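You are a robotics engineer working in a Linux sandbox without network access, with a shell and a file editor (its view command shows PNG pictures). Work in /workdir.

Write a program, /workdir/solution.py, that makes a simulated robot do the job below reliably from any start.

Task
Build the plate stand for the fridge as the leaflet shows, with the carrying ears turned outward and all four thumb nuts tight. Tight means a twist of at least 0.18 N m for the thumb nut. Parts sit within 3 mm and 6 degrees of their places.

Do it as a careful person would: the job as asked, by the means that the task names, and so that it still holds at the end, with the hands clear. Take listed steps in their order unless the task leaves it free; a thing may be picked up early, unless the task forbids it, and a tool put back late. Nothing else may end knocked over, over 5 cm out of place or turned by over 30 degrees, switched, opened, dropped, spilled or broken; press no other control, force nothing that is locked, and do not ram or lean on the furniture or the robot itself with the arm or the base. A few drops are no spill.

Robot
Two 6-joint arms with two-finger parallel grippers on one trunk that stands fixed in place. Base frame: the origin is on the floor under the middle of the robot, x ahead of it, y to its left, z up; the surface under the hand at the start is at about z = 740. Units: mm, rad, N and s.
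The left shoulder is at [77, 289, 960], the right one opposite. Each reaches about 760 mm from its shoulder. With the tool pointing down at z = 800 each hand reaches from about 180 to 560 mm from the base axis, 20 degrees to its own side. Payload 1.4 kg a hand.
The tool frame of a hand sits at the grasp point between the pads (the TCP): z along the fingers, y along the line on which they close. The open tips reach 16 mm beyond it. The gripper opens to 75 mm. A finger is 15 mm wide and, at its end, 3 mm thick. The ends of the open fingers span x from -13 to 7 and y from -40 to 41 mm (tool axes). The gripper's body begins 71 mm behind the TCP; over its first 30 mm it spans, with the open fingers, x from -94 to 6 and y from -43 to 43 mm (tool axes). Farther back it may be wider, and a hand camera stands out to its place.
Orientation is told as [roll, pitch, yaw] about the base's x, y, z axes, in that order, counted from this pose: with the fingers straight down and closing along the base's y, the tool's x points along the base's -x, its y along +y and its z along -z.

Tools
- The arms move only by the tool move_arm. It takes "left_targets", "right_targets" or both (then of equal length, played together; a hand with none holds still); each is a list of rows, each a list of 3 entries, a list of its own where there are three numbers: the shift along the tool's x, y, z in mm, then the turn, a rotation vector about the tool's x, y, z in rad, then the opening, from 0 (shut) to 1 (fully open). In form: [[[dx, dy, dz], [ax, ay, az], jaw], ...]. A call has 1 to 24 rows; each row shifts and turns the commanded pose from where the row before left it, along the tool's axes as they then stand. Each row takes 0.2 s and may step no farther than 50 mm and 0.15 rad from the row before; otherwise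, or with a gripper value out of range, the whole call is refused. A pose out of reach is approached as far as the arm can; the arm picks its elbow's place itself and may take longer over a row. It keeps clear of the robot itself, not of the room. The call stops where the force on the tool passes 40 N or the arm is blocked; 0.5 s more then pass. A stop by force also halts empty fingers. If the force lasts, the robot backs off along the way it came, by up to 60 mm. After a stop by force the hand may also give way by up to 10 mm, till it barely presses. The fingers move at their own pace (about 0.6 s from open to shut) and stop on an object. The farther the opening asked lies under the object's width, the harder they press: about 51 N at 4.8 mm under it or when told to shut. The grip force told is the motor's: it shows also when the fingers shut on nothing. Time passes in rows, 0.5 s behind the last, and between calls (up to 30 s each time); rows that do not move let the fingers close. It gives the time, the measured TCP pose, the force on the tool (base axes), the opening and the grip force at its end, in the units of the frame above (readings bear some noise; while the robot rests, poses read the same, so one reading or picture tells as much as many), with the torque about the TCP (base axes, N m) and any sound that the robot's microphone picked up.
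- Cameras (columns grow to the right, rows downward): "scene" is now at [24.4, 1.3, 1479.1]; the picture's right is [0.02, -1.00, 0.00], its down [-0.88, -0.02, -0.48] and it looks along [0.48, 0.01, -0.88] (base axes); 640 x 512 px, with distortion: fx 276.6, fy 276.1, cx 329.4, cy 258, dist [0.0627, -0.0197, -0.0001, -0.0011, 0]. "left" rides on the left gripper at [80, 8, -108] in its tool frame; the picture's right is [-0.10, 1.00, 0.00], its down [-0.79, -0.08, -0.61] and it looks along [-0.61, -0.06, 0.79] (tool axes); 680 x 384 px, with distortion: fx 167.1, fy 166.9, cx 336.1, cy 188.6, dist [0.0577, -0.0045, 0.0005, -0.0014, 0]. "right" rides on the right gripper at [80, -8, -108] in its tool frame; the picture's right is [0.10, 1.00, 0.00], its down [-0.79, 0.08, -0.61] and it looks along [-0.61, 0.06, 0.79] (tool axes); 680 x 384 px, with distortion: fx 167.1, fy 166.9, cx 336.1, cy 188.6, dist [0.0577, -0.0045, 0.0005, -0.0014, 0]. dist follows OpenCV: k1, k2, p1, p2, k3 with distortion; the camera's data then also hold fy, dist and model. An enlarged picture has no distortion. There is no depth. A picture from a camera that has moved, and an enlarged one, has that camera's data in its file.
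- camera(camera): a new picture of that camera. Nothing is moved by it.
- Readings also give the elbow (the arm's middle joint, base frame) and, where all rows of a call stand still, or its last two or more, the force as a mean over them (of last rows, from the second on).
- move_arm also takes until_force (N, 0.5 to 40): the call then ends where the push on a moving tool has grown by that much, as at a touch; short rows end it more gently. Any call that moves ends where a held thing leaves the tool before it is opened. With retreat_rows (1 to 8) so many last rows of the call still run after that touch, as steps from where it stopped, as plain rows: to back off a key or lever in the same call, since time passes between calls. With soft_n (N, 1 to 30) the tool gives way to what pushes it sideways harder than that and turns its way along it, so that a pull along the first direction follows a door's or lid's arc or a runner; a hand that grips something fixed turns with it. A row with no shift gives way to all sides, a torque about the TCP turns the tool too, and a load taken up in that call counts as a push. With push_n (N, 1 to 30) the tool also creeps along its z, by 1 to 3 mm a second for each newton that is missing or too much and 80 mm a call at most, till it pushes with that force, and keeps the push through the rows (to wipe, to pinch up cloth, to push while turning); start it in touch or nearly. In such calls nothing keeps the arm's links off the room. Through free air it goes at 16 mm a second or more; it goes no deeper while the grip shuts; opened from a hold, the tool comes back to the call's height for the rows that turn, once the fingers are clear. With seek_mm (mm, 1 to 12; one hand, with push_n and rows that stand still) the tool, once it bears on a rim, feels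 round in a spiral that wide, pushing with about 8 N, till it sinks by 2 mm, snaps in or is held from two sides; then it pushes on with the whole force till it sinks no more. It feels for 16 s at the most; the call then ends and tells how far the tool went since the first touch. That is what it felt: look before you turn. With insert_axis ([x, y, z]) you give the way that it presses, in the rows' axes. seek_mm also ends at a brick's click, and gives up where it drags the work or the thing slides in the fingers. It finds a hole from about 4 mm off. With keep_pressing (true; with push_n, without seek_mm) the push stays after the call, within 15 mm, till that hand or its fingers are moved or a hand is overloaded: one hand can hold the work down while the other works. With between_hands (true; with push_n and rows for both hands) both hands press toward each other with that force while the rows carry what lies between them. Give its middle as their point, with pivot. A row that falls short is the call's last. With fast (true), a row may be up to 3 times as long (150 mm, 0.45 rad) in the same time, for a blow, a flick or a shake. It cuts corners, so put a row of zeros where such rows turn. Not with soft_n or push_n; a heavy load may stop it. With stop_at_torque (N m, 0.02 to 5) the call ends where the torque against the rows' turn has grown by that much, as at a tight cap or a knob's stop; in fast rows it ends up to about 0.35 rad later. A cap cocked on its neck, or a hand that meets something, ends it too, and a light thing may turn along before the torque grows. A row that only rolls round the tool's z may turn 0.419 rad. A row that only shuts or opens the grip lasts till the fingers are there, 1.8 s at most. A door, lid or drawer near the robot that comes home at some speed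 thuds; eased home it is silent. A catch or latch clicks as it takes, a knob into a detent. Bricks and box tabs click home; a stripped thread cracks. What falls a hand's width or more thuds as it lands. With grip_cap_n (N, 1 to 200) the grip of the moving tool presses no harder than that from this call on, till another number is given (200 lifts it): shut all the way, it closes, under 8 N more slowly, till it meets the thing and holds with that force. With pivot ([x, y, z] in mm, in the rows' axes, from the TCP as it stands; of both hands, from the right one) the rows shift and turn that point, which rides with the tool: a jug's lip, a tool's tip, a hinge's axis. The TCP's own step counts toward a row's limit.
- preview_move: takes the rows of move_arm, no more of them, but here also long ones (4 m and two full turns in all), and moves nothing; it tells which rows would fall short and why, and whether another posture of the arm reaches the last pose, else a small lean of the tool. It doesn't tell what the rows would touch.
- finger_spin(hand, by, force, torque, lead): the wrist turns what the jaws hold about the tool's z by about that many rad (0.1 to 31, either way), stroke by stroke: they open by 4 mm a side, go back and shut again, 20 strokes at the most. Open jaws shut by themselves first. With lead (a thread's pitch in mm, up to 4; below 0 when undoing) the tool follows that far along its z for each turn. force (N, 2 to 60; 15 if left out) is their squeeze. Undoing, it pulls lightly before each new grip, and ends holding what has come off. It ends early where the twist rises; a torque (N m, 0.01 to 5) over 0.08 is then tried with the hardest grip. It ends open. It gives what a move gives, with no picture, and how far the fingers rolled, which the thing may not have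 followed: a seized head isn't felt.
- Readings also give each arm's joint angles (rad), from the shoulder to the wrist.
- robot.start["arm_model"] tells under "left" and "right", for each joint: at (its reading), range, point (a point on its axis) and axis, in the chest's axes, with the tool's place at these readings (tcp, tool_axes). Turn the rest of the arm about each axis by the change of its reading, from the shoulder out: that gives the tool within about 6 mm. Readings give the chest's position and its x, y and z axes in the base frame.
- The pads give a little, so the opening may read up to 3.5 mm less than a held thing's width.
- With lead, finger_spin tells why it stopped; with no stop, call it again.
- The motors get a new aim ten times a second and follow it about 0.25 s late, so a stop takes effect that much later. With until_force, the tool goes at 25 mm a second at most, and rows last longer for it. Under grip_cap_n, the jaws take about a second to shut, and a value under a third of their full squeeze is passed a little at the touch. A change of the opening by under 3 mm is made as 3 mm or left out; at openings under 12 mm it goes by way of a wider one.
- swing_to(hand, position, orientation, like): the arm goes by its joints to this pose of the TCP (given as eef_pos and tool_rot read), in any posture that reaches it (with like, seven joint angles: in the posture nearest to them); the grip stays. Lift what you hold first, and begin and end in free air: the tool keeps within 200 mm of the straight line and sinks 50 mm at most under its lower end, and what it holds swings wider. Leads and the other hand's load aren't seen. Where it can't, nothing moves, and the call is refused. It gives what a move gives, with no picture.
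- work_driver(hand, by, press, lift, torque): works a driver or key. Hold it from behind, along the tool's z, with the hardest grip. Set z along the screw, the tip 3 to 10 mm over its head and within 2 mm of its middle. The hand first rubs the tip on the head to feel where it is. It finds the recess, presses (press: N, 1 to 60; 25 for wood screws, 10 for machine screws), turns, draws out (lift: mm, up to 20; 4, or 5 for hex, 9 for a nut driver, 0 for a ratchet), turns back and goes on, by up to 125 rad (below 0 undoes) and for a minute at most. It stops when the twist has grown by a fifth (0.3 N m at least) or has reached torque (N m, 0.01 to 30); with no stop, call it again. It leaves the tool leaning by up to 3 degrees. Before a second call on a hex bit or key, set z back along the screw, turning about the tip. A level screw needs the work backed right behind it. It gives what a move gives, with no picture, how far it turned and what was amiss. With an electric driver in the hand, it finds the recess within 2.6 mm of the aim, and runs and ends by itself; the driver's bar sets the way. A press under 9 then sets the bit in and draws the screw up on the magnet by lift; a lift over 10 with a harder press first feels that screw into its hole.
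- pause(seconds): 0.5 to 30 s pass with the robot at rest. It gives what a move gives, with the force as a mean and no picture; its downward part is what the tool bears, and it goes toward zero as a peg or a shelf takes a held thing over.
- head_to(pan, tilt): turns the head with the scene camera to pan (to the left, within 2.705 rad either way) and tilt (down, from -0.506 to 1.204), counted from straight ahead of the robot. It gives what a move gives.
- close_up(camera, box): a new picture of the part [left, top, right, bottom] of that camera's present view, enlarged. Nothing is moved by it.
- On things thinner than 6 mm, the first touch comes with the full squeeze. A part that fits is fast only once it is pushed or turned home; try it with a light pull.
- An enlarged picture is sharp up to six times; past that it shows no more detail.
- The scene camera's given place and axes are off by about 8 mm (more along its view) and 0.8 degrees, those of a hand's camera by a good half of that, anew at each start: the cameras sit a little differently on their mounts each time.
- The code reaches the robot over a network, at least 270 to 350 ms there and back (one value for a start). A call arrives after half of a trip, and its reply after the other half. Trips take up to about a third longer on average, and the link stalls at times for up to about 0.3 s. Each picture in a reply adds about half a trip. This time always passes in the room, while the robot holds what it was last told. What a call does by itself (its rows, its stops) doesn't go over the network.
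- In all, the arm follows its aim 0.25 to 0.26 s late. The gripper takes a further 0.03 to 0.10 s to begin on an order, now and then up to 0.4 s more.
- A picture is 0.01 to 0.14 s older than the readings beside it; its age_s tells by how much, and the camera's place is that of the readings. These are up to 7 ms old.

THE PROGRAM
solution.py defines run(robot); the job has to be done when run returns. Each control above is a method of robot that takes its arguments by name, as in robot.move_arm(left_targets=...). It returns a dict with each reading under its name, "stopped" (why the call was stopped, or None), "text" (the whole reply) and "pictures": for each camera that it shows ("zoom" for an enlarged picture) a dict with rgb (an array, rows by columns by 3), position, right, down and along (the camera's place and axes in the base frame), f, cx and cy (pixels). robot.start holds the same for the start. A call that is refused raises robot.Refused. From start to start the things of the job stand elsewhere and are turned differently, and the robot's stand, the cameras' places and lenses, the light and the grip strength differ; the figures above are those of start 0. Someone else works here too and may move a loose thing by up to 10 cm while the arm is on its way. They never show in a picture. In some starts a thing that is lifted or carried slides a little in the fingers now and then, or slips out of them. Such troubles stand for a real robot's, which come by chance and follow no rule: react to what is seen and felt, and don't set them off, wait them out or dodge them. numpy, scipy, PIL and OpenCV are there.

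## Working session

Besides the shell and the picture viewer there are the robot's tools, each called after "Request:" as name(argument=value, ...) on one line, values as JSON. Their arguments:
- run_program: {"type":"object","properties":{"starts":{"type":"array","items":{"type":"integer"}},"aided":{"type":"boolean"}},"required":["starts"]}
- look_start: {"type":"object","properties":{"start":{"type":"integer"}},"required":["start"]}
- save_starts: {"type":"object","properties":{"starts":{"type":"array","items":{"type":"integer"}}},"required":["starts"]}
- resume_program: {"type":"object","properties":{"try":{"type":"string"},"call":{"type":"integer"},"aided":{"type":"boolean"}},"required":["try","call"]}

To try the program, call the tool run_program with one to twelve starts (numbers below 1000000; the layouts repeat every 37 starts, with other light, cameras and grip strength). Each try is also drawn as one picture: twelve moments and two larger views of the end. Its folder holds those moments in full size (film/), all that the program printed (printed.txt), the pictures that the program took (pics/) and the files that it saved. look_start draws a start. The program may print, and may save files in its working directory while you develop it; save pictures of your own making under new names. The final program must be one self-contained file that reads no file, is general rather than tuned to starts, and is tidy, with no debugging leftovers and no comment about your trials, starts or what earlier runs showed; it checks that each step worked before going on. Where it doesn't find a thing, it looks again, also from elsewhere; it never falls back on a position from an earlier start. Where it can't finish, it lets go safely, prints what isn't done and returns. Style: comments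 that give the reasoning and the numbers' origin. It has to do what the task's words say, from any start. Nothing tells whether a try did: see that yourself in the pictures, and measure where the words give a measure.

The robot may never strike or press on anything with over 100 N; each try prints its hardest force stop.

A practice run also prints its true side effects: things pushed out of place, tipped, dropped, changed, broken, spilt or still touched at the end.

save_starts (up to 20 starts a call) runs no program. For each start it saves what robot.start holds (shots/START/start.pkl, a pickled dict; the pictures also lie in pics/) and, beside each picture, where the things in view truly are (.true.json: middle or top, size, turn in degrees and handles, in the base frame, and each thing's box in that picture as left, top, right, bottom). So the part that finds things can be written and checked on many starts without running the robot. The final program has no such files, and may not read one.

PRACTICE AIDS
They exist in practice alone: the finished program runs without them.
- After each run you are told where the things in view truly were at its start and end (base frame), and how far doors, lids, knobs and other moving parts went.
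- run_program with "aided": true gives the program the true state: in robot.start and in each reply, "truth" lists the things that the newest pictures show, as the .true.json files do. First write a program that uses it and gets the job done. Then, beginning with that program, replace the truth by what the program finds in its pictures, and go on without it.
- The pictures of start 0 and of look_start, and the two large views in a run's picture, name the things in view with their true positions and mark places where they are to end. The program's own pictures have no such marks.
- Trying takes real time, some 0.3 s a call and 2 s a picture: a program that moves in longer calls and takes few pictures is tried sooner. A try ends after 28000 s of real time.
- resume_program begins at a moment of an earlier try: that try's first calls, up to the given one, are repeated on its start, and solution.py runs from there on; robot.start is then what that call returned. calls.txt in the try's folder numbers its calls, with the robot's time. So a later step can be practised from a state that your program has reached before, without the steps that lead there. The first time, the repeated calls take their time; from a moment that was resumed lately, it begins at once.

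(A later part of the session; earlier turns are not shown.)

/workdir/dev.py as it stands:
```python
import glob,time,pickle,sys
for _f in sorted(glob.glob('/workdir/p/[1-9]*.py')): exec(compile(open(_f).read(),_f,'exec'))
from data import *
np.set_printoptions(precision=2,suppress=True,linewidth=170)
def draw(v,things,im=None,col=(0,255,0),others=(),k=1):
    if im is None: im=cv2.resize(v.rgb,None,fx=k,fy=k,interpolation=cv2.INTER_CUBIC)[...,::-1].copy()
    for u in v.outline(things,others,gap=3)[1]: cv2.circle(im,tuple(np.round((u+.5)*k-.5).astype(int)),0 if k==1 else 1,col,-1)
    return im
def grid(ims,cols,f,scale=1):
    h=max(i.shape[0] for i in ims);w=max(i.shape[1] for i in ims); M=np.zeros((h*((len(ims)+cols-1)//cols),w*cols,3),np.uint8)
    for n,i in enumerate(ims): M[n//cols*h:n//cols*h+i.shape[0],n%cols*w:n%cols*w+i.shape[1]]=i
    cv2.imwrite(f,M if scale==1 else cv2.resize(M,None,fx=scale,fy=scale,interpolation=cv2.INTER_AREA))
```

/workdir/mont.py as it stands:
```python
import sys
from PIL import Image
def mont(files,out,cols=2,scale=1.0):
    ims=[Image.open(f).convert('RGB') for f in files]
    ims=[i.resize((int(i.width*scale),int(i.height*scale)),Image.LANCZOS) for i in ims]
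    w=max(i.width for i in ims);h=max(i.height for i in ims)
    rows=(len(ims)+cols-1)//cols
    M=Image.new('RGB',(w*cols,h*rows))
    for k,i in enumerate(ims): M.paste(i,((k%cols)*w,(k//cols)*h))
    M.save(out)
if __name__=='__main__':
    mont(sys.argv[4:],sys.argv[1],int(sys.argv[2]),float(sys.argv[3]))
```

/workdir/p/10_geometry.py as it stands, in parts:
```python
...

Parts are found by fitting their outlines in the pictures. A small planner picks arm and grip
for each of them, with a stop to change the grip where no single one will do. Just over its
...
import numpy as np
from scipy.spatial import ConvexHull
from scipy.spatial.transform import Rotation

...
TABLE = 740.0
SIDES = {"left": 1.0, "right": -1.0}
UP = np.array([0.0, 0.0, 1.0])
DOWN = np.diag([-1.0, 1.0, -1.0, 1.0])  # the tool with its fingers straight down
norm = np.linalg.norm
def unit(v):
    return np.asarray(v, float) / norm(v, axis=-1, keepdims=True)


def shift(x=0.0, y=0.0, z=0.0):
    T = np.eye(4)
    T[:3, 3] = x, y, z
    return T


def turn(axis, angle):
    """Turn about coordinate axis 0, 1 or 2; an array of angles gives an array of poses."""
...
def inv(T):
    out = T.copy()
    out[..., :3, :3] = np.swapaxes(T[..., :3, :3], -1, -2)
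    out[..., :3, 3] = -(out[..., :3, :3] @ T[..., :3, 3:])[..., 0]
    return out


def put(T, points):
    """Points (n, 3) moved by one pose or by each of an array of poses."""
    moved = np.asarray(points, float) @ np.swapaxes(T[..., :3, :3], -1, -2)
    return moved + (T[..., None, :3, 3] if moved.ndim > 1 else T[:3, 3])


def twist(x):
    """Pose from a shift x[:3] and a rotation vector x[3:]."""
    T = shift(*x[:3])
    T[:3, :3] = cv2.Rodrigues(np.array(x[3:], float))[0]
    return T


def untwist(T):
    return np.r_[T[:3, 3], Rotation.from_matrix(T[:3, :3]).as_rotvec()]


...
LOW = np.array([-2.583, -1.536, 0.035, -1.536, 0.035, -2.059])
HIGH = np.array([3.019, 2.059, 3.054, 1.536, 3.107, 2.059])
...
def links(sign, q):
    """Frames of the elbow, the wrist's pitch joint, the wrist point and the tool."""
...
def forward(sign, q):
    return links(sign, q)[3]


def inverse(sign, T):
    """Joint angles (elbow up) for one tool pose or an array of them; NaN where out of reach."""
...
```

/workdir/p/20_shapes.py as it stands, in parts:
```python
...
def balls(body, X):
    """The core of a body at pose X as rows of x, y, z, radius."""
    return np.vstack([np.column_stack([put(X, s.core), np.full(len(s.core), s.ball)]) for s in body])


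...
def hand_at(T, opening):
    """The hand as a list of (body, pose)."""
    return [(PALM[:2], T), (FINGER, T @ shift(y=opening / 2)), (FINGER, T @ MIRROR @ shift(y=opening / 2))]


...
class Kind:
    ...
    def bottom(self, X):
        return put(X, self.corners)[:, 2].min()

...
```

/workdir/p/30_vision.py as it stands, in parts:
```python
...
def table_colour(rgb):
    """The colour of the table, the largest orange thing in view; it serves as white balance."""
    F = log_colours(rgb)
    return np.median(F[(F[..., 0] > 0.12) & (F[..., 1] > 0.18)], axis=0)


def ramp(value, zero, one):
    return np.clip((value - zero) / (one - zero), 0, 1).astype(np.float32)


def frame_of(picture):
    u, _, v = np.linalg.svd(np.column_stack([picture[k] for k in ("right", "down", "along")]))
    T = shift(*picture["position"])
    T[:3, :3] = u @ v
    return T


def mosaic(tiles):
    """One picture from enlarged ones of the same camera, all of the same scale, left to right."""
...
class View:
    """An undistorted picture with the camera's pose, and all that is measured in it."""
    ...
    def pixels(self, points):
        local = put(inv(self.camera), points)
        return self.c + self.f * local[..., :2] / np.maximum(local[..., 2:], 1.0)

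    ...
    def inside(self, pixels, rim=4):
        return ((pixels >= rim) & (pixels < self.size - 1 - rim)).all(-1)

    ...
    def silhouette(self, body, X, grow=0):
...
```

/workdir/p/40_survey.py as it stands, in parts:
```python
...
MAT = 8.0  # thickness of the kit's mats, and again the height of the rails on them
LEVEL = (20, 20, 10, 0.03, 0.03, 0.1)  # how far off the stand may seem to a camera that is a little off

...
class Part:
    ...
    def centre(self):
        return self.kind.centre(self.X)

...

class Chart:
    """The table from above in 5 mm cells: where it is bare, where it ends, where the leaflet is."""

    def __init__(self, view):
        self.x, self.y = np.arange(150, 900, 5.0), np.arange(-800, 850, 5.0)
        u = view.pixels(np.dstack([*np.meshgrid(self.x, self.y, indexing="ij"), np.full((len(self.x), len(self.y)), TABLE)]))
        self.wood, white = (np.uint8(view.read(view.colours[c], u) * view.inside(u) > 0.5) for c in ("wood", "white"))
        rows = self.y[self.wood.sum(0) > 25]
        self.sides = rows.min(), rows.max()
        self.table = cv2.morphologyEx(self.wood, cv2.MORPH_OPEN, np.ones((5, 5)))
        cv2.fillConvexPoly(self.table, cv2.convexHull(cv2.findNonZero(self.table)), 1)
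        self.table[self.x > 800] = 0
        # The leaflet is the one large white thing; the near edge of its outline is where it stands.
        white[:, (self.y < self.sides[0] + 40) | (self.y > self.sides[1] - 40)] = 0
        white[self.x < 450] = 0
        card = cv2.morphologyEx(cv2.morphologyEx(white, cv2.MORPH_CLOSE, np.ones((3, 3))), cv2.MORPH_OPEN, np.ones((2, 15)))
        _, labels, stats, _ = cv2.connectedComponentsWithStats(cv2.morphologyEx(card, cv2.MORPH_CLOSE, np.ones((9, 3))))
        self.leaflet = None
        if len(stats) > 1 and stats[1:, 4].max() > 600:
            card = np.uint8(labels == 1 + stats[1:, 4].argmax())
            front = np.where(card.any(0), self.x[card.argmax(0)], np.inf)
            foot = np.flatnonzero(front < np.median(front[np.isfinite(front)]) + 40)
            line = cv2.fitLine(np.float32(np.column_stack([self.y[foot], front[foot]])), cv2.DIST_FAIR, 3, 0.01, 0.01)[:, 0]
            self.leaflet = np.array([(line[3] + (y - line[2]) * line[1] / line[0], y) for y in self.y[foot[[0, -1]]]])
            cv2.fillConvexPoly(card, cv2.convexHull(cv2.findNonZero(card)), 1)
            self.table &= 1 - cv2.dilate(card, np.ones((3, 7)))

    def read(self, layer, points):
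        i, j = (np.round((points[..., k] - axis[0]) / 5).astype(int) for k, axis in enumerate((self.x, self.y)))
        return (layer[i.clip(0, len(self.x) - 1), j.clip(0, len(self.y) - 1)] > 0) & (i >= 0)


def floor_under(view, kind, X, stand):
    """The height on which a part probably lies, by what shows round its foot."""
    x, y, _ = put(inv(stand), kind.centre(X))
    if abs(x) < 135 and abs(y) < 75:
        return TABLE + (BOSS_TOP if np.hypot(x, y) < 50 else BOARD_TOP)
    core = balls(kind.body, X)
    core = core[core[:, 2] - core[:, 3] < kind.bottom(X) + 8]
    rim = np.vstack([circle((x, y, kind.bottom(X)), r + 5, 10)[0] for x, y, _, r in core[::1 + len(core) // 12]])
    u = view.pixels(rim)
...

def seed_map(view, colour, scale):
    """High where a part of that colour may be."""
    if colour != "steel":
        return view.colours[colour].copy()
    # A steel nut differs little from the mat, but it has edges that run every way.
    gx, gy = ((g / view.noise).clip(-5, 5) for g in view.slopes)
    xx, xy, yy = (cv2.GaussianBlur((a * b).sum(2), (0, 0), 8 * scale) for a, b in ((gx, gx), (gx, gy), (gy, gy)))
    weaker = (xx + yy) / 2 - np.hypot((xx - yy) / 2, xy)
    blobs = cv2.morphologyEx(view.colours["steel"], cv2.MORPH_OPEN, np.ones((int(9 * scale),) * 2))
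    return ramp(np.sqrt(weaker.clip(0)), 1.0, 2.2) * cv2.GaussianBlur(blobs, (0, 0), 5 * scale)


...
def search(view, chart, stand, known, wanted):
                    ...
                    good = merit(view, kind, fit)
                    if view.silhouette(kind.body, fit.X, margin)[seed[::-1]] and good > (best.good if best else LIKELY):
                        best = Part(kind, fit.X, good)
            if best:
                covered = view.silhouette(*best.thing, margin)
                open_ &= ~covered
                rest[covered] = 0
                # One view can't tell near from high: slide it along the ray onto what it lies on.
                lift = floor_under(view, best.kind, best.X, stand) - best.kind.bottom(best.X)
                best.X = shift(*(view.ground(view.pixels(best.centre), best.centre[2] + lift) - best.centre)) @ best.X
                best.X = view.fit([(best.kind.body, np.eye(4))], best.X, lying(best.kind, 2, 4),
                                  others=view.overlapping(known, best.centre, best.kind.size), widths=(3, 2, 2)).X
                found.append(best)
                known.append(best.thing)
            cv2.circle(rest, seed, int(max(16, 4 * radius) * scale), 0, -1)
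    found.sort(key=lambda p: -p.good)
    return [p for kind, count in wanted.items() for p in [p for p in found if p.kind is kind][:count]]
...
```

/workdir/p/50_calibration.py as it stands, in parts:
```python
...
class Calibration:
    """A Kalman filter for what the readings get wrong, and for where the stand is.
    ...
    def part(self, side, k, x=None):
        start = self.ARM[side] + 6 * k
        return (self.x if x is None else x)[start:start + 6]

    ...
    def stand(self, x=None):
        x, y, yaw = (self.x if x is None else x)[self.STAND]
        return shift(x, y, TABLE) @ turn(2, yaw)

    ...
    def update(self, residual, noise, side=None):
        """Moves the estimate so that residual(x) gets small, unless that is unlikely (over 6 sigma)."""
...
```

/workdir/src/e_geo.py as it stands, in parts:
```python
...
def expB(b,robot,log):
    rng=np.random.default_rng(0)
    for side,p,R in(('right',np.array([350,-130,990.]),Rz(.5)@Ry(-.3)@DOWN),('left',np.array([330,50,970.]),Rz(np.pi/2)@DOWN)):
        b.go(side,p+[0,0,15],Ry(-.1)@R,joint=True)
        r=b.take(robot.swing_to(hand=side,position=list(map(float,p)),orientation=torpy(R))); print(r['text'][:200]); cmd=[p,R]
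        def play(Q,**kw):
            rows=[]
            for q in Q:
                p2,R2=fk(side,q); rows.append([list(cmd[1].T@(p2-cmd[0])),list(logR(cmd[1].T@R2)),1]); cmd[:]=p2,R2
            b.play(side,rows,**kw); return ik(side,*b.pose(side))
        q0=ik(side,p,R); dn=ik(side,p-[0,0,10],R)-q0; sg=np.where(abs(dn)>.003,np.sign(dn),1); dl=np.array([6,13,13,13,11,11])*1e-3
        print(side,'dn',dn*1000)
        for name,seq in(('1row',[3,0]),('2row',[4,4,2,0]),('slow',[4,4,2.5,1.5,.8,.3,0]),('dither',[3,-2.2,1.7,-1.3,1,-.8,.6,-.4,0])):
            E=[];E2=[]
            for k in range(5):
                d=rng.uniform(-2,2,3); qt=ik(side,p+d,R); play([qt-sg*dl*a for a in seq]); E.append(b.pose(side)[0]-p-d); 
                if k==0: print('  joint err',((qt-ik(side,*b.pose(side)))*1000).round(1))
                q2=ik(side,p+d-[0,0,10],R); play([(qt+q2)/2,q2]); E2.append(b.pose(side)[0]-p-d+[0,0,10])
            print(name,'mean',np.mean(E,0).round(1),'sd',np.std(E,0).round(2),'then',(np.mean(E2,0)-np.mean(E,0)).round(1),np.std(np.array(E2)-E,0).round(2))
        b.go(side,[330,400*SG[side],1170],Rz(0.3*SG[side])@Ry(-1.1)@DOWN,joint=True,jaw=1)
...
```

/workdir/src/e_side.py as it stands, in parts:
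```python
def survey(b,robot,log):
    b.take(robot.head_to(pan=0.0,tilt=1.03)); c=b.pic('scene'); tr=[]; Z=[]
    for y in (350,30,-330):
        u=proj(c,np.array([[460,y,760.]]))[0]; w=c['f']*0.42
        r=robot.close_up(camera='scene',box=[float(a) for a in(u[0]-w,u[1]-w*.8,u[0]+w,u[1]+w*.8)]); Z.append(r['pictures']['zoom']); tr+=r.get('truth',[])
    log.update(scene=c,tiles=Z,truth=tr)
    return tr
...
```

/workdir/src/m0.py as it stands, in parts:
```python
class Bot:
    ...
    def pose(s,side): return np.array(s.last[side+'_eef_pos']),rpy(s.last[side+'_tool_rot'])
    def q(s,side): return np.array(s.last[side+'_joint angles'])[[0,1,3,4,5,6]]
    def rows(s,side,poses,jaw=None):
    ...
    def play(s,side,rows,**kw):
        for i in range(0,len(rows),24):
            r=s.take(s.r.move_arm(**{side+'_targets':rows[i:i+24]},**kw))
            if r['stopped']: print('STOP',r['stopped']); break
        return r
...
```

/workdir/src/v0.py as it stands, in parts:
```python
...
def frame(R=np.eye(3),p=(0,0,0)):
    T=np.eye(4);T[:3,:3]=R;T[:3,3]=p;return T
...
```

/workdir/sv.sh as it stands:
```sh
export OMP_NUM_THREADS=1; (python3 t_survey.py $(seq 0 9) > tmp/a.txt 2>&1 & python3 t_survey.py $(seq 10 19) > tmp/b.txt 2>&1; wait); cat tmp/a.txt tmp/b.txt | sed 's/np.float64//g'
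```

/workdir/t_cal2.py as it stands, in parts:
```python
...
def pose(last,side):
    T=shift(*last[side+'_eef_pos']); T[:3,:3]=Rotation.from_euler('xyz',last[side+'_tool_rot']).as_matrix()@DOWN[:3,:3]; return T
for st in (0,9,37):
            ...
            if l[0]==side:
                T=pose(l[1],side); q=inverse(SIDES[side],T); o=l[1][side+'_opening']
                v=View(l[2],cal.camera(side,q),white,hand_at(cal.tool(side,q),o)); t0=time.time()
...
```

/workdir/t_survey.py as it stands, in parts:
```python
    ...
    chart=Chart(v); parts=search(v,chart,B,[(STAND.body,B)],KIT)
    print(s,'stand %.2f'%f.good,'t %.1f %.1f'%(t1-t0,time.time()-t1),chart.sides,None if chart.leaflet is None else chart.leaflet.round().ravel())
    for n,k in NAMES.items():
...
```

```bash
cd /workdir; cat > p/60_arms.py <<'EOF'
# -------------------------------------------------------------------------------------- arms

FULL = 75.0  # the gripper's widest opening


class Trouble(Exception):
    """A step didn't work. The job looks at the table again and goes on from what it sees."""


def read_pose(state, side):
    T = shift(*state[side + "_eef_pos"])
    T[:3, :3] = Rotation.from_euler("xyz", state[side + "_tool_rot"]).as_matrix() @ DOWN[:3, :3]
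    return T


def eased(count):
    """Shares of a way for rows that start and end gently."""
    steps = np.r_[0.5, np.ones(max(0, int(np.ceil(count - 1.2)))), 0.5, 0.2]
    return np.cumsum(steps) / steps.sum()


class Arm:
    """One arm. Its postures are true joint angles: the readings plus the calibration's offsets.

    Friction lets a joint follow only when its command leads by some 10 mrad. So each command is
    set ahead by that lag, which is learnt, per joint and direction, from where moves end.
    """

    FRICTION = np.array([0.0055, 0.012, 0.012, 0.012, 0.010, 0.010])
    FINE = np.array([0.0005, 0.0005, 0.0005, 0.001, 0.001, 0.001])  # 0.2 mm at the tool

    def __init__(self, rig, side):
        self.rig, self.side, self.sign = rig, side, SIDES[side]
        self.lags = np.array([-self.FRICTION, self.FRICTION])
        self.rising = np.zeros(6, bool)
        self.aim, self.in_step = self.read, False  # the command, and whether it is exactly known
        self.jaw = FULL
        self.part = self.grip = self.hold = None  # what it holds, by which Grip, and the tool's pose in it

    @property
    def read(self):
        # The pose is told more finely than the joints.
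        q = np.delete(self.rig.state[self.side + "_joint angles"], 2)
        fine = inverse(self.sign, read_pose(self.rig.state, self.side))
        return fine if (abs(fine - q) < 0.005).all() else q

    @property
    def offsets(self):
        return self.rig.cal.part(self.side, 1)

    @property
    def q(self):
        return self.read + self.offsets

    @property
    def pose(self):
        return self.rig.cal.tool(self.side, self.read)

    @property
    def opening(self):
        return self.rig.state[self.side + "_opening"]

    @property
    def load(self):
        """What it holds, as balls in the tool's frame."""
        return None if self.part is None else balls(self.part.kind.body, inv(self.hold))

    def solve(self, T):
        return inverse(self.sign, inv(self.rig.cal.foot(self.side)) @ T)

    def slack(self, q):
        return slack(q - self.offsets)

    def frames(self, q):
        foot = self.rig.cal.foot(self.side)
        return [foot @ frame for frame in links(self.sign, q)]

    def line(self, T, step=15.0):
        """Postures that take the tool straight to T, at most `step` mm a row."""
        here = self.pose
        way = untwist(inv(here) @ T)
        path = self.solve(np.array([here @ twist(s * way) for s in eased(max(norm(way[:3]), 200 * norm(way[3:])) / step)]))
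        if np.isnan(path).any():
            raise Trouble(f"the {self.side} hand's way is out of reach")
        return path

    def sweep(self, postures):
        """Rows through the postures by the joints, at most 40 mm or 0.13 rad each."""
        path = []
        for a, b in zip([self.q, *postures], postures):
            T = forward(self.sign, a + np.linspace(0, 1, 9)[:, None] * (b - a))
            steps = np.array([untwist(step) for step in inv(T[:-1]) @ T[1:]])
            count = 8 * max(norm(steps[:, :3], axis=1).max() / 40, norm(steps[:, 3:], axis=1).max() / 0.13)
            path.extend(a + eased(count)[:, None] * (b - a))
        return np.array(path)

    def commands(self, path):
        """Commands for a path, each joint ahead by its lag; and which joints they move."""
        out, at, moved = [self.aim], self.read, np.zeros(6, bool)
        for q in path - self.offsets:
            moving = abs(q - at) > self.FINE
            self.rising = np.where(moving, q > at, self.rising)
            at, moved = np.where(moving, q, at), moved | moving
            out.append(np.where(moving, q + self.lags[self.rising.astype(int), range(6)], out[-1]).clip(LOW, HIGH))
        return np.array(out), moved

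    def learn(self, moved, gain):
        index = self.rising.astype(int), range(6)
        usual = np.where(self.rising, 1, -1) * self.FRICTION
        seen = np.clip(self.aim - self.read, usual - 0.015, usual + 0.015)
        self.lags[index] += gain * moved * (seen - self.lags[index])


class Rig:
    """The robot: its arms, its cameras and their calibration."""

    def __init__(self, robot):
        self.robot, self.state = robot, dict(robot.start)
        self.lenses = robot.start["pictures"]
        self.cal = Calibration({side: inv(read_pose(self.state, side)) @ frame_of(self.lenses[side]) for side in SIDES}, None)
        self.whites = {name: table_colour(picture["rgb"]) for name, picture in self.lenses.items()}
        self.arms = [Arm(self, side) for side in SIDES]

    def other(self, arm):
        return self.arms[arm is self.arms[0]]

    def call(self, tool, **arguments):
        reply = getattr(self.robot, tool)(**arguments)
        self.state.update(reply)
        return reply

    def get_in_step(self, arm):
        """Rows count from the last command. Where that isn't known, one absolute move sets it."""
        if not arm.in_step:
            aim = arm.read
            T = forward(arm.sign, aim)
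            try:
                self.call("swing_to", hand=arm.side, position=T[:3, 3].tolist(), like=np.insert(aim, 2, 0).tolist(),
                          orientation=Rotation.from_matrix((T @ DOWN)[:3, :3]).as_euler("xyz").tolist())
                arm.aim, arm.in_step = aim, True
            except self.robot.Refused:
                pass  # the lags make up for it till the next try

    def send(self, commands, **options):
        """Plays joint commands {arm: (n, 6)}, the present one first, as rows of move_arm."""
        # Long steps are cut up, alike for both arms, to keep under 50 mm and 0.15 rad a row.
        pieces = 1
        for arm, c in commands.items():
            T = forward(arm.sign, c)
            steps = np.array([untwist(step) for step in inv(T[:-1]) @ T[1:]])
            pieces = np.maximum(pieces, np.maximum(norm(steps[:, :3], axis=1) / 47, norm(steps[:, 3:], axis=1) / 0.145))
        marks = np.r_[0, np.concatenate([i + np.arange(1, n + 1) / n for i, n in enumerate(np.ceil(pieces))])]
        commands = {arm: np.column_stack([np.interp(marks, range(len(c)), j) for j in c.T]) for arm, c in commands.items()}
        for first in range(0, len(marks) - 1, 24):
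            for arm, c in commands.items():
                T = forward(arm.sign, c[first:first + 25])
                options[arm.side + "_targets"] = [[x[:3].tolist(), x[3:].tolist(), arm.jaw / FULL]
                                                  for x in map(untwist, inv(T[:-1]) @ T[1:])]
                arm.aim = c[first:first + 25][-1]
            stopped = self.call("move_arm", **options)["stopped"]
            if stopped:
                for arm in commands:
                    arm.aim, arm.in_step = arm.read, False
                raise Trouble(f"a move was stopped: {stopped}")

    def follow(self, paths, learn=0.0):
        """Moves arms along paths {arm: postures} of equal length; `learn` is for moves in free air."""
        plans = {arm: arm.commands(path) for arm, path in paths.items()}
        self.send({arm: np.vstack([c, c[-1]]) for arm, (c, _) in plans.items()})
        for arm, (_, moved) in plans.items():
            arm.learn(moved, learn)

    def settle(self, arm, T, mm, tries=4):
        """Brings the tool to T by its readings, to within so many mm at the ends of what it holds."""
        ends = np.array([(x, 0, z) for x, z in ((0, 0), (0, 30), (50, 0), (-50, 0))] if arm.part is None
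                        else put(inv(arm.hold), arm.part.kind.holes))
        for _ in range(tries):
            if norm(put(T, ends) - put(arm.pose, ends), axis=1).max() < mm:
                break
            self.follow({arm: arm.line(T)[-1:]}, learn=1.0)

    def set_jaws(self, openings):
        for arm, opening in openings.items():
            arm.jaw = float(np.clip(opening, 0, FULL))
        self.send({arm: np.array([arm.aim] * 2) for arm in openings})

    def overview(self):
        """The table in three enlarged pictures of the head camera: x from 145 to 800, y to 700 either way."""
        lens = self.lenses["scene"]
        tiles = []
        for middle in (-0.56, 0, 0.56):
            box = lens["f"] * np.array([middle - 0.42, -0.27, middle + 0.42, 0.402]) + [lens["cx"], lens["cy"]] * 2
            tiles.append(self.call("close_up", camera="scene", box=box.tolist())["pictures"]["zoom"])
        if self.cal.head is None:
            self.cal.head = frame_of(tiles[0])
        return mosaic(tiles)

    def scene_view(self, picture):
        hands = [thing for arm in self.arms for thing in hand_at(arm.pose, arm.opening)]
        return View(picture, self.cal.camera("scene"), self.whites["scene"], [([PLATE], np.eye(4)), *hands])

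    def snap(self, arm, box):
        return self.call("close_up", camera=arm.side, box=[float(edge) for edge in box])["pictures"]["zoom"]

    def hand_view(self, arm, picture):
        return View(picture, self.cal.camera(arm.side, arm.read), self.whites[arm.side], hand_at(arm.pose, arm.opening))

    def look(self, arm, points, narrowest=150):
        """An enlarged view, from a hand's camera, of as many of the points as it can show."""
        lens = self.lenses[arm.side]
        size = np.array(lens["rgb"].shape[1::-1])
        local = put(inv(self.cal.camera(arm.side, arm.read)), points)
        flat = (local[:, :2] / np.maximum(local[:, 2:], 10)).clip(-1.05, 1.05)
        half = max(narrowest / 2, ((np.ptp(flat, axis=0) * lens["f"] / 2 + 8) * size[0] / size).max()) * size / size[0]
        middle = (flat.min(0) + flat.max(0)) / 2
        middle = middle * (1 + lens["dist"][0] * middle @ middle) * lens["f"] + [lens["cx"], lens["cy"]]
        half = np.minimum(half, size / 2)
        middle = middle.clip(half, size - half)
        return self.hand_view(arm, self.snap(arm, [*(middle - half), *(middle + half)]))


EOF
cat > p/70_planning.py <<'EOF'
# ---------------------------------------------------------------------------------- planning

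MARGIN = 16.0  # kept from everything on long moves: the arm trails by up to 1 cm, and things are known to 5 mm
SLACK = 0.03  # kept from the joints' ends, so that the commands can lead (rad)
BACK = 65.0  # a hand looks at a part from this far before it takes it
HAND_BOX = np.array([(-94, -70, -150), (104, 70, TIP)])


def hand_points(opening, dense=False):
    """The hand's corners in the tool's frame, the fingers' first; if dense, points between them too."""
    groups = [put(Y, s.corners) for s in FINGER for Y in (shift(y=opening / 2), MIRROR @ shift(y=opening / 2))]
    groups += [s.corners for s in PALM]
    if dense:
        groups = [(a + b) / 2 for g in groups for a, b in itertools.combinations_with_replacement(g, 2)]
    return np.vstack(groups)


def hand_gap(points, opening):
    """How far points in the tool's frame are from the hand, at least."""
    beside = np.column_stack([points[:, 0], abs(points[:, 1]) - opening / 2, points[:, 2]])
    return np.min([(p @ s.planes[:, :3].T + s.planes[:, 3]).max(1)
                   for p, solids in ((beside, FINGER), (points, PALM)) for s in solids], axis=0)


def arm_balls(frames):
    """Balls (n, 8, 4) that cover forearm and wrist, sized from pictures of the arm."""
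    elbow, pitch, wrist, tool = (frame[..., :3, 3] for frame in frames)
    centres = [elbow + s * (pitch - elbow) for s in (0, 0.25, 0.5, 0.75, 1)]
    centres += [(pitch + wrist) / 2, wrist, put(frames[2], [(-10, 0, 60)])[..., 0, :]]
    radii = np.broadcast_to([45, 45, 45, 45, 45, 45, 55, 42], tool.shape[:-1] + (8,))
    return np.concatenate([np.stack(centres, -2), radii[..., None]], -1)


def row_of_balls(a, b):
    return np.insert(np.linspace(a, b, int(norm(np.subtract(a, b)) / 12)), 3, 4, axis=1)


class Room:
    """All that an arm has to keep clear of: the furniture, some things, and perhaps the other arm."""

    def __init__(self, chart, things, other=None):
        self.chart = chart
        small = [balls(*thing) for thing in things] + [row_of_balls((153, -420, 889), (153, 420, 889))]
        if chart.leaflet is not None:
            small += [row_of_balls((x, y, TABLE), (x + LEAN * CARD, y, TABLE + CARD)) for x, y in chart.leaflet]
        self.large = np.empty((0, 4))
        if other is not None:
            small.append(np.insert(put(other.pose, hand_points(other.opening, True)), 3, 4, axis=1))
            self.large = arm_balls(other.frames(other.q))
        self.small = np.vstack(small)
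        self.tree = cKDTree(self.small[:, :3])

    def furniture_gap(self, points):
        """How far points are from the robot's plate, the leaflet and what stands beside the table."""
        x, y, z = np.moveaxis(points, -1, 0)
        low, high = self.chart.sides
        gap = np.maximum(PLATE.lo - points, points - PLATE.hi).max(-1)
        # Beyond the table's sides there may be a wall, or someone else's things.
        gap = np.minimum(gap, np.minimum(y - low, high - y) + 15)
        if self.chart.leaflet is not None:
            (x0, y0), (x1, y1) = self.chart.leaflet
            before = x0 + (x1 - x0) * (y - y0) / (y1 - y0) + LEAN * (z - TABLE) - x
            gap = np.minimum(gap, np.max([before, y0 - y, y - y1, z - TABLE - CARD], axis=0))
        if len(self.large):
            gap = np.minimum(gap, (norm(points[..., None, :] - self.large[:, :3], axis=-1) - self.large[:, 3]).min(-1))
        return gap

    def ball_gap(self, rows):
        """How far balls (n, k, 4) keep from everything, for each n."""
        centres, radii = rows[..., :3], rows[..., 3]
        distance, nearest = self.tree.query(centres, k=3)
        gap = np.minimum((distance - self.small[nearest, 3]).min(-1), self.furniture_gap(centres))
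        return (np.minimum(gap, centres[..., 2] - self.chart.height(centres)) - radii).min(-1)

    def clearance(self, arm, q, opening, load=None, dig=0.0):
        """How far the arm in postures q (n, 6) keeps from everything, up to 30 mm; -99 out of reach.

        The fingertips may come `dig` mm nearer to the floor than that.
        """
        out = np.full(len(q), -99.0)
        valid = arm.slack(q) > SLACK
        if not valid.any():
            return out
        frames = arm.frames(q[valid])
        T, body, corners = frames[3], arm_balls(frames), hand_points(opening)
        points = put(T, corners)
        floor = points[..., 2] - self.chart.height(points) + dig * (corners[:, 2] > -11)
        gap = np.minimum(np.minimum(floor, self.furniture_gap(points)).min(1), self.ball_gap(body[:, 2:])).clip(None, 30)
        # With the wrist bent and rolled far, the camera comes to the hand's own forearm.
        camera = put(T, PALM[3].corners.mean(0, keepdims=True))
        gap[norm(camera - body[:, 3:5, :3], axis=2).min(1) < 72] = -99
        near = self.small[cKDTree(T[:, :3, 3]).query(self.small[:, :3])[0] < 210]
        local = put(inv(T), near[:, :3])
        n, m = np.nonzero(((local > HAND_BOX[0] - 35) & (local < HAND_BOX[1] + 35)).all(2) & (gap > -5)[:, None])
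        np.minimum.at(gap, n, hand_gap(local[n, m], opening) - near[m, 3])
        if load is not None:
            rows = np.concatenate([put(T, load[:, :3]), np.broadcast_to(load[:, 3:], (len(T), len(load), 1))], -1)
            gap = np.minimum(gap, self.ball_gap(rows))
        out[valid] = gap
        return out

    def route(self, arm, goal):
        """Postures that lead to the goal posture, by the shortest free way through some raised stops."""
        start, opening, load = arm.q, max(arm.opening, arm.jaw), arm.load
        ends = np.array([start, goal])
        poses = arm.frames(ends)[3]
        shoulder = np.array([60, 300 * arm.sign])
        nodes = [start, goal]
        for T in poses:
            outward = np.r_[unit(T[:2, 3] - shoulder), 0]
            for up, inward, pitch in itertools.product((35, 90, 150, 220), (0, 60, 140), (0, 0.5)):
                via = twist(np.r_[0, 0, 0, pitch * np.cross(outward, UP)]) @ T
                via[:3, 3] = T[:3, 3] + up * UP - inward * outward
                nodes.append(arm.solve(via))
        nodes += [np.r_[end[0], 0, 1.2, 0.5, np.pi / 2, roll] for end in ends for roll in (0, *ends[:, 5])]
        nodes = np.array(nodes)
        gaps = self.clearance(arm, nodes, opening, load)
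        nodes = nodes[np.r_[True, True, gaps[2:] > MARGIN]]
        marks = put(poses, HAND_BOX * 0.5)

        def free(a, b):
            q = np.linspace(a, b, 3 + int(abs(a - b).max() / 0.025))[1:-1]
            # Next to its ends a way may be as tight as they are, as long as it widens.
            gone = norm(put(arm.frames(q)[3], HAND_BOX * 0.5)[:, None] - marks, axis=-1).max(-1)
            needed = np.minimum(MARGIN, (gaps[:2].clip(-20) - 2 + 0.25 * gone).min(1))
            return (self.clearance(arm, q, opening, load) >= needed).all()

        cost = norm((nodes[:, None] - nodes) * [1, 1, 1, 0.6, 0.5, 0.3], axis=2) + 0.25
        checked = set()
        while True:
            distance, before = dijkstra(cost, indices=1, return_predecessors=True)
            if np.isinf(distance[0]):
                return None
            way = [0]
            while way[-1] != 1:
                way.append(before[way[-1]])
            for i, j in zip(way, way[1:]):
                if (i, j) not in checked and not free(nodes[i], nodes[j]):
                    cost[i, j] = cost[j, i] = np.inf
                    break
                checked.add((i, j))
            else:
                return nodes[way[1:]]

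    def access(self, arm, T, width, spare=7.0):
        """What it costs to bring the hand, open by `spare` mm a side, to each of the tool poses T,
        and the poses from which to do it: straight back along the fingers, or straight up."""
        cost, before = np.full(len(T), np.inf), T.copy()
        q, opening = arm.solve(T), width + 2 * spare
        gap = self.clearance(arm, q, opening, dig=9)
        index = np.flatnonzero(gap > 0)
        gap = np.minimum(gap[index], self.clearance(arm, q[index], width + spare / 2, dig=9) + 2)
        for extra, direction in ((0, -T[index, :3, 2]), (0.3, UP)):
            way = np.repeat(T[None, index], 4, 0)
            way[..., :3, 3] += np.array([0.15, 0.35, 0.65, 1])[:, None, None] * BACK * direction
            postures = arm.solve(way)
            gaps = self.clearance(arm, postures.reshape(-1, 6), opening, dig=9).reshape(4, -1)
            least = np.minimum(gap, np.minimum(gaps[:3].min(0), gaps[3] - 5))
            reach = np.minimum(arm.slack(postures[3]), arm.slack(q[index]))
            total = np.where(least > 0, extra + (np.maximum(8 - least, 0) / 3) ** 2 + 1.5 * ramp(reach, 0.25, 0) ** 2, np.inf)
            better = total < cost[index]
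            cost[index[better]], before[index[better]] = total[better], way[3, better]
        return cost, before


class Choice:
    """For one arm and each grip of a kind: the least cost, and the tool's poses that go with it."""

    def __init__(self, cost, **poses):
        """The arguments have a first axis of alternatives; the best of them is kept."""
        best, grips = cost.argmin(0), np.arange(cost.shape[1])
        self.cost = cost[best, grips]
        self.poses = {name: value[best, grips] for name, value in poses.items()}

    def __getitem__(self, g):
        return {name: value[g] for name, value in self.poses.items()}


def takes(room, arm, part, wanted=None):
    """How an arm can take a resting part, or let go of one that it has put there."""
    kind = part.kind
    X = np.repeat((part.X @ kind.same)[:, None], len(kind.grips), 1)
    T = X @ np.array([grip.pose for grip in kind.grips])
    cost, before = np.full(T.shape[:2], np.inf), T.copy()
    lifted = arm.slack(arm.solve(shift(z=25) @ T)) > SLACK
    for width in {grip.width for grip in kind.grips}:
        which = lifted & (T[..., 2, 2] < 0.1) & [grip.width == width for grip in kind.grips] & (True if wanted is None else wanted)
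        cost[which], before[which] = room.access(arm, T[which], width)
    # Rails and pegs on the mats show as clutter; a fingertip shouldn't land on any.
    for g, grip in enumerate(kind.grips):
        tips = put(T[:, g], [(x, y * (grip.width / 2 + d), TIP) for x in (-6, 6) for y in (1, -1) for d in (2, 9)])
        cost[:, g] += grip.cost + 3 * (room.chart.read(room.chart.clutter, tips) & (tips[..., 2] < TABLE + 2 * MAT)).mean(1)
    for failed in part.failed:
        cost += 4 * ramp(norm(put(T, HAND_BOX) - put(failed, HAND_BOX), axis=-1).max(-1), 60, 10)
    return Choice(cost, part=X, tool=T, before=before)


def fits(room, arm, kind, stand, place, wanted=None):
    """How an arm can bring a part to its place in the stand. `room` has the stand in it.

    Besides the poses it tells how high over its place the part is clear of all, and from what
    height it has to slide down the rod by itself because the hand can go no lower.
    """
    upright = kind.same[kind.same[:, 2, 2] > 0]
    X = np.repeat((stand @ place @ upright)[:, None], len(kind.grips), 1)
    T = X @ np.array([grip.pose for grip in kind.grips])
    cost, before, (clear, drop) = np.full(T.shape[:2], np.inf), T.copy(), np.zeros((2, *T.shape[:2]))
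    top = ROD_TOP - place[2, 3]
    lifts = np.r_[np.arange(0, top, 12), top + 10, top + MARGIN + 6]
    for g, grip in enumerate(kind.grips):
        if not grip.final or (wanted is not None and not wanted[g]):
            continue
        way = np.array([shift(z=lift) for lift in lifts])[:, None] @ T[:, g]
        q = arm.solve(way)
        reach = arm.slack(q)
        turns = np.flatnonzero(reach[-1 if kind is not RING else len(lifts) // 2] > SLACK)
        if kind is NUT:  # the wrist has to roll a quarter turn on from there
            rolled = [arm.slack(arm.solve(T[turns, g] @ turn(2, roll))) for roll in (0.5, 1.0, 1.6)]
            turns = turns[np.min(rolled, axis=0) > SLACK]
        if not len(turns):
            continue
        gaps = room.clearance(arm, q[:, turns].reshape(-1, 6), grip.width + 8).reshape(len(lifts), -1)
        for k, s in enumerate(turns):
            free = np.flatnonzero(gaps[:, k] > -99)
            high = free[-1] if len(free) else 0
            blocked = np.flatnonzero(gaps[:high + 1, k] < (0.5 if kind in (RING, NUT, EAR) else 3))
            low = blocked[-1] + 1 if len(blocked) else 0
            # Only a sleeve may slide, once it is well on its rod, and less far than would make it thud.
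            if low == 0 or (kind in (SHORT, LONG) and low <= high and lifts[low] <= min(top - 25, 75)):
                clear[s, g], drop[s, g] = lifts[high], lifts[low]
                cost[s, g] = (lifts[low] / 60) ** 2 + 2 * ramp(reach[low:high + 1, s].min(), 0.25, 0) ** 2 \
                    + (max(8 - gaps[low + 1:high + 1, k].min(initial=8), 0) / 3) ** 2
        possible = np.flatnonzero(np.isfinite(cost[:, g]))
        T[possible, g, 2, 3] += drop[possible, g]
        leave, before[possible, g] = room.access(arm, T[possible, g], grip.width, spare=4)
        cost[possible, g] += 0.3 * leave
    return Choice(cost, part=X, tool=T, before=before, clear=clear, drop=drop)


EOF
python3 - <<'EOF'
p='/workdir/p/10_geometry.py'; s=open(p).read()
s=s.replace("from scipy.spatial import ConvexHull\n","from scipy.sparse.csgraph import dijkstra\nfrom scipy.spatial import ConvexHull, cKDTree\n")
open(p,'w').write(s)
p='/workdir/p/40_survey.py'; s=open(p).read()
a=s.index('class Chart:'); b=s.index('def seed_map')
s=s[:a]+'''class Chart:
    """The table from above in 5 mm cells: its extent, the mats on it, and where the leaflet stands."""

    def __init__(self, view):
        self.x, self.y = np.arange(150, 900, 5.0), np.arange(-800, 850, 5.0)
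        wood, white = (self.layer(view, view.colours[colour], TABLE) for colour in ("wood", "white"))
        rows = self.y[wood.sum(0) > 25]
        self.sides = rows.min(), rows.max()
        self.table = cv2.morphologyEx(wood, cv2.MORPH_OPEN, np.ones((5, 5)))
        cv2.fillConvexPoly(self.table, cv2.convexHull(cv2.findNonZero(self.table)), 1)
        self.table[self.x > 800] = 0
        # The leaflet is the one large white thing; the near edge of its outline is where it stands.
        white[:, (self.y < self.sides[0] + 40) | (self.y > self.sides[1] - 40)] = 0
        white[self.x < 450] = 0
        card = cv2.morphologyEx(cv2.morphologyEx(white, cv2.MORPH_CLOSE, np.ones((3, 3))), cv2.MORPH_OPEN, np.ones((2, 15)))
        _, labels, stats, _ = cv2.connectedComponentsWithStats(cv2.morphologyEx(card, cv2.MORPH_CLOSE, np.ones((9, 3))))
        self.leaflet = None
        if len(stats) > 1 and stats[1:, 4].max() > 600:
            card = np.uint8(labels == 1 + stats[1:, 4].argmax())
            front = np.where(card.any(0), self.x[card.argmax(0)], np.inf)
            foot = np.flatnonzero(front < np.median(front[np.isfinite(front)]) + 40)
            line = cv2.fitLine(np.float32(np.column_stack([self.y[foot], front[foot]])), cv2.DIST_FAIR, 3, 0.01, 0.01)[:, 0]
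            self.leaflet = np.array([(line[3] + (y - line[2]) * line[1] / line[0], y) for y in self.y[foot[[0, -1]]]])
            cv2.fillConvexPoly(card, cv2.convexHull(cv2.findNonZero(card)), 1)
            self.table &= 1 - cv2.dilate(card, np.ones((3, 7)))
        # The mats are the large blue-grey rectangles; parts on them cut them into strips.
        dark = self.layer(view, view.colours["grey"] - view.colours["steel"], TABLE + MAT) & self.table
        dark = cv2.morphologyEx(dark, cv2.MORPH_OPEN, np.ones((3, 3)))
        count, labels, stats, _ = cv2.connectedComponentsWithStats(cv2.morphologyEx(dark, cv2.MORPH_CLOSE, np.ones((15, 7))))
        self.mats = np.zeros_like(dark)
        for k in range(1, count):
            if stats[k, 4] > 500:
                corners = cv2.boxPoints(cv2.minAreaRect(cv2.findNonZero(dark * (labels == k))))
                cv2.fillConvexPoly(self.mats, np.int32(np.round(corners)), 1)
        self.clutter = np.zeros_like(dark)

    def layer(self, view, image, height):
        u = view.pixels(np.dstack([*np.meshgrid(self.x, self.y, indexing="ij"), np.full((len(self.x), len(self.y)), height)]))
        return np.uint8(view.read(image, u) * view.inside(u) > 0.5)

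    def find_clutter(self, view, things):
        """Marks edges on the mats that are none of the things: rails and pegs."""
        edges = norm(np.dstack(view.slopes), axis=2) > 3 * view.noise
        for body, X in things:
            edges &= ~view.silhouette(body, X, 4)
        edges = cv2.GaussianBlur(np.float32(edges), (0, 0), 2) * 2.5
        self.clutter = self.layer(view, edges, TABLE + 2 * MAT) & cv2.erode(self.mats, np.ones((5, 5)))

    def read(self, layer, points):
        i, j = (np.round((points[..., k] - axis[0]) / 5).astype(int) for k, axis in enumerate((self.x, self.y)))
        return (layer[i.clip(0, len(self.x) - 1), j.clip(0, len(self.y) - 1)] > 0) & (i >= 0)

    def height(self, points):
        return TABLE + MAT * self.read(self.mats, points)


def floor_under(chart, kind, X, stand):
    """The height on which a part's lowest point probably lies."""
    x, y, _ = put(inv(stand), kind.centre(X))
    if abs(x) < 135 and abs(y) < 75:
        return TABLE + (BOSS_TOP if np.hypot(x, y) < 50 else BOARD_TOP)
    core = balls(kind.body, X)
    on_mat = chart.read(chart.mats, core[core[:, 2] - core[:, 3] < kind.bottom(X) + 5]).mean()
    # Bars and ears are laid out on rails, though an ear may have slipped off them.
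    return TABLE + ramp(on_mat, 0.1, 0.6) * MAT * {BAR: 2, EAR: 1.6}.get(kind, 1)


'''+s[b:]
s=s.replace("floor_under(view, best.kind","floor_under(chart, best.kind")
s=s.replace('''LEVEL = (''','''CARD, LEAN = 330.0, 0.15  # the leaflet's height at most, and how much it leans back at least
LEVEL = (''')
open(p,'w').write(s)
p='/workdir/t_survey.py'; s=open(p).read()
s=s.replace("    print(s,'stand","    chart.find_clutter(v,[(STAND.body,B)]+[p.thing for p in parts]); cv2.imwrite(f'tmp/ch{s}.png',np.uint8(np.dstack([chart.table*90,chart.mats*120,chart.clutter*255]))[::-1,::-1])\n    print(s,'stand")
open(p,'w').write(s)
EOF
sh sv.sh | grep -E "stand|!!|Err|File"; python3 mont.py tmp/m.png 5 1.15 $(for i in $(seq 0 19); do echo tmp/ch$i.png; done)
```

```text
0 stand 0.85 t 2.3 3.3 ((-630.0), (565.0)) [ 660. -265.  660.  160.]
1 stand 0.79 t 1.9 3.6 ((-680.0), (520.0)) [ 710. -230.  710.  200.]
   !! short  | 0.95 T1 -3,-2,0 | 0.87 T1 -1,-2,0 | 0.87 T1 -2,-3,0
2 stand 0.86 t 1.6 4.0 ((-480.0), (720.0)) [644. -80. 647. 345.]
3 stand 0.87 t 1.4 3.1 ((-630.0), (565.0)) [ 675. -265.  651.  160.]
4 stand 0.87 t 1.5 6.1 ((-680.0), (520.0)) [ 648. -305.  676.  120.]
5 stand 0.84 t 2.0 5.1 ((-630.0), (570.0)) [ 688. -275.  628.  190.]
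6 stand 0.88 t 1.6 3.0 ((-480.0), (715.0)) [670. 100. 631. 440.]
7 stand 0.88 t 1.9 4.0 ((-680.0), (515.0)) [ 725. -355.  690.   70.]
   !! short  | 0.91 T1 -1,-1,0 | 0.91 T1 -1,-1,0 | 0.89 T1 -1,-2,0
8 stand 0.89 t 1.8 3.6 ((-530.0), (665.0)) [675. -55. 637. 275.]
9 stand 0.86 t 2.2 3.7 ((-630.0), (565.0)) [ 596. -210.  627.  215.]
10 stand 0.77 t 2.3 4.6 ((-630.0), (565.0)) [653. -70. 623. 215.]
11 stand 0.86 t 2.1 4.1 ((-480.0), (715.0)) [583. -20. 604. 410.]
12 stand 0.90 t 1.5 3.6 ((-530.0), (665.0)) [ 666. -120.  659.  315.]
13 stand 0.82 t 1.9 3.2 ((-530.0), (665.0)) [ 705. -135.  705.  295.]
14 stand 0.77 t 1.6 4.3 ((-630.0), (565.0)) [ 611. -225.  597.  210.]
   !! thumb  | 0.86 T23 @212,-254 | 0.72 T86 @236,-468 | 0.64 T24 @336,-465
15 stand 0.81 t 1.6 4.0 ((-530.0), (665.0)) [ 605. -150.  612.  305.]
   !! thumb  | 0.79 T23 @305,-143 | 0.75 T8 -0,-0,2 | 0.71 T6 @363,-259
16 stand 0.83 t 2.2 5.2 ((-580.0), (615.0)) [ 610. -235.  588.  195.]
17 stand 0.84 t 1.4 3.9 ((-530.0), (665.0)) [ 625. -190.  632.  245.]
   !! short  | 0.86 T1 1,0,0 | 0.85 T1 2,0,0 | 0.72 T0 1,1,0
18 stand 0.83 t 1.5 7.1 ((-530.0), (665.0)) [ 622. -180.  598.  250.]
19 stand 0.85 t 2.0 4.6 ((-480.0), (720.0)) [ 557. -140.  576.  290.]
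```

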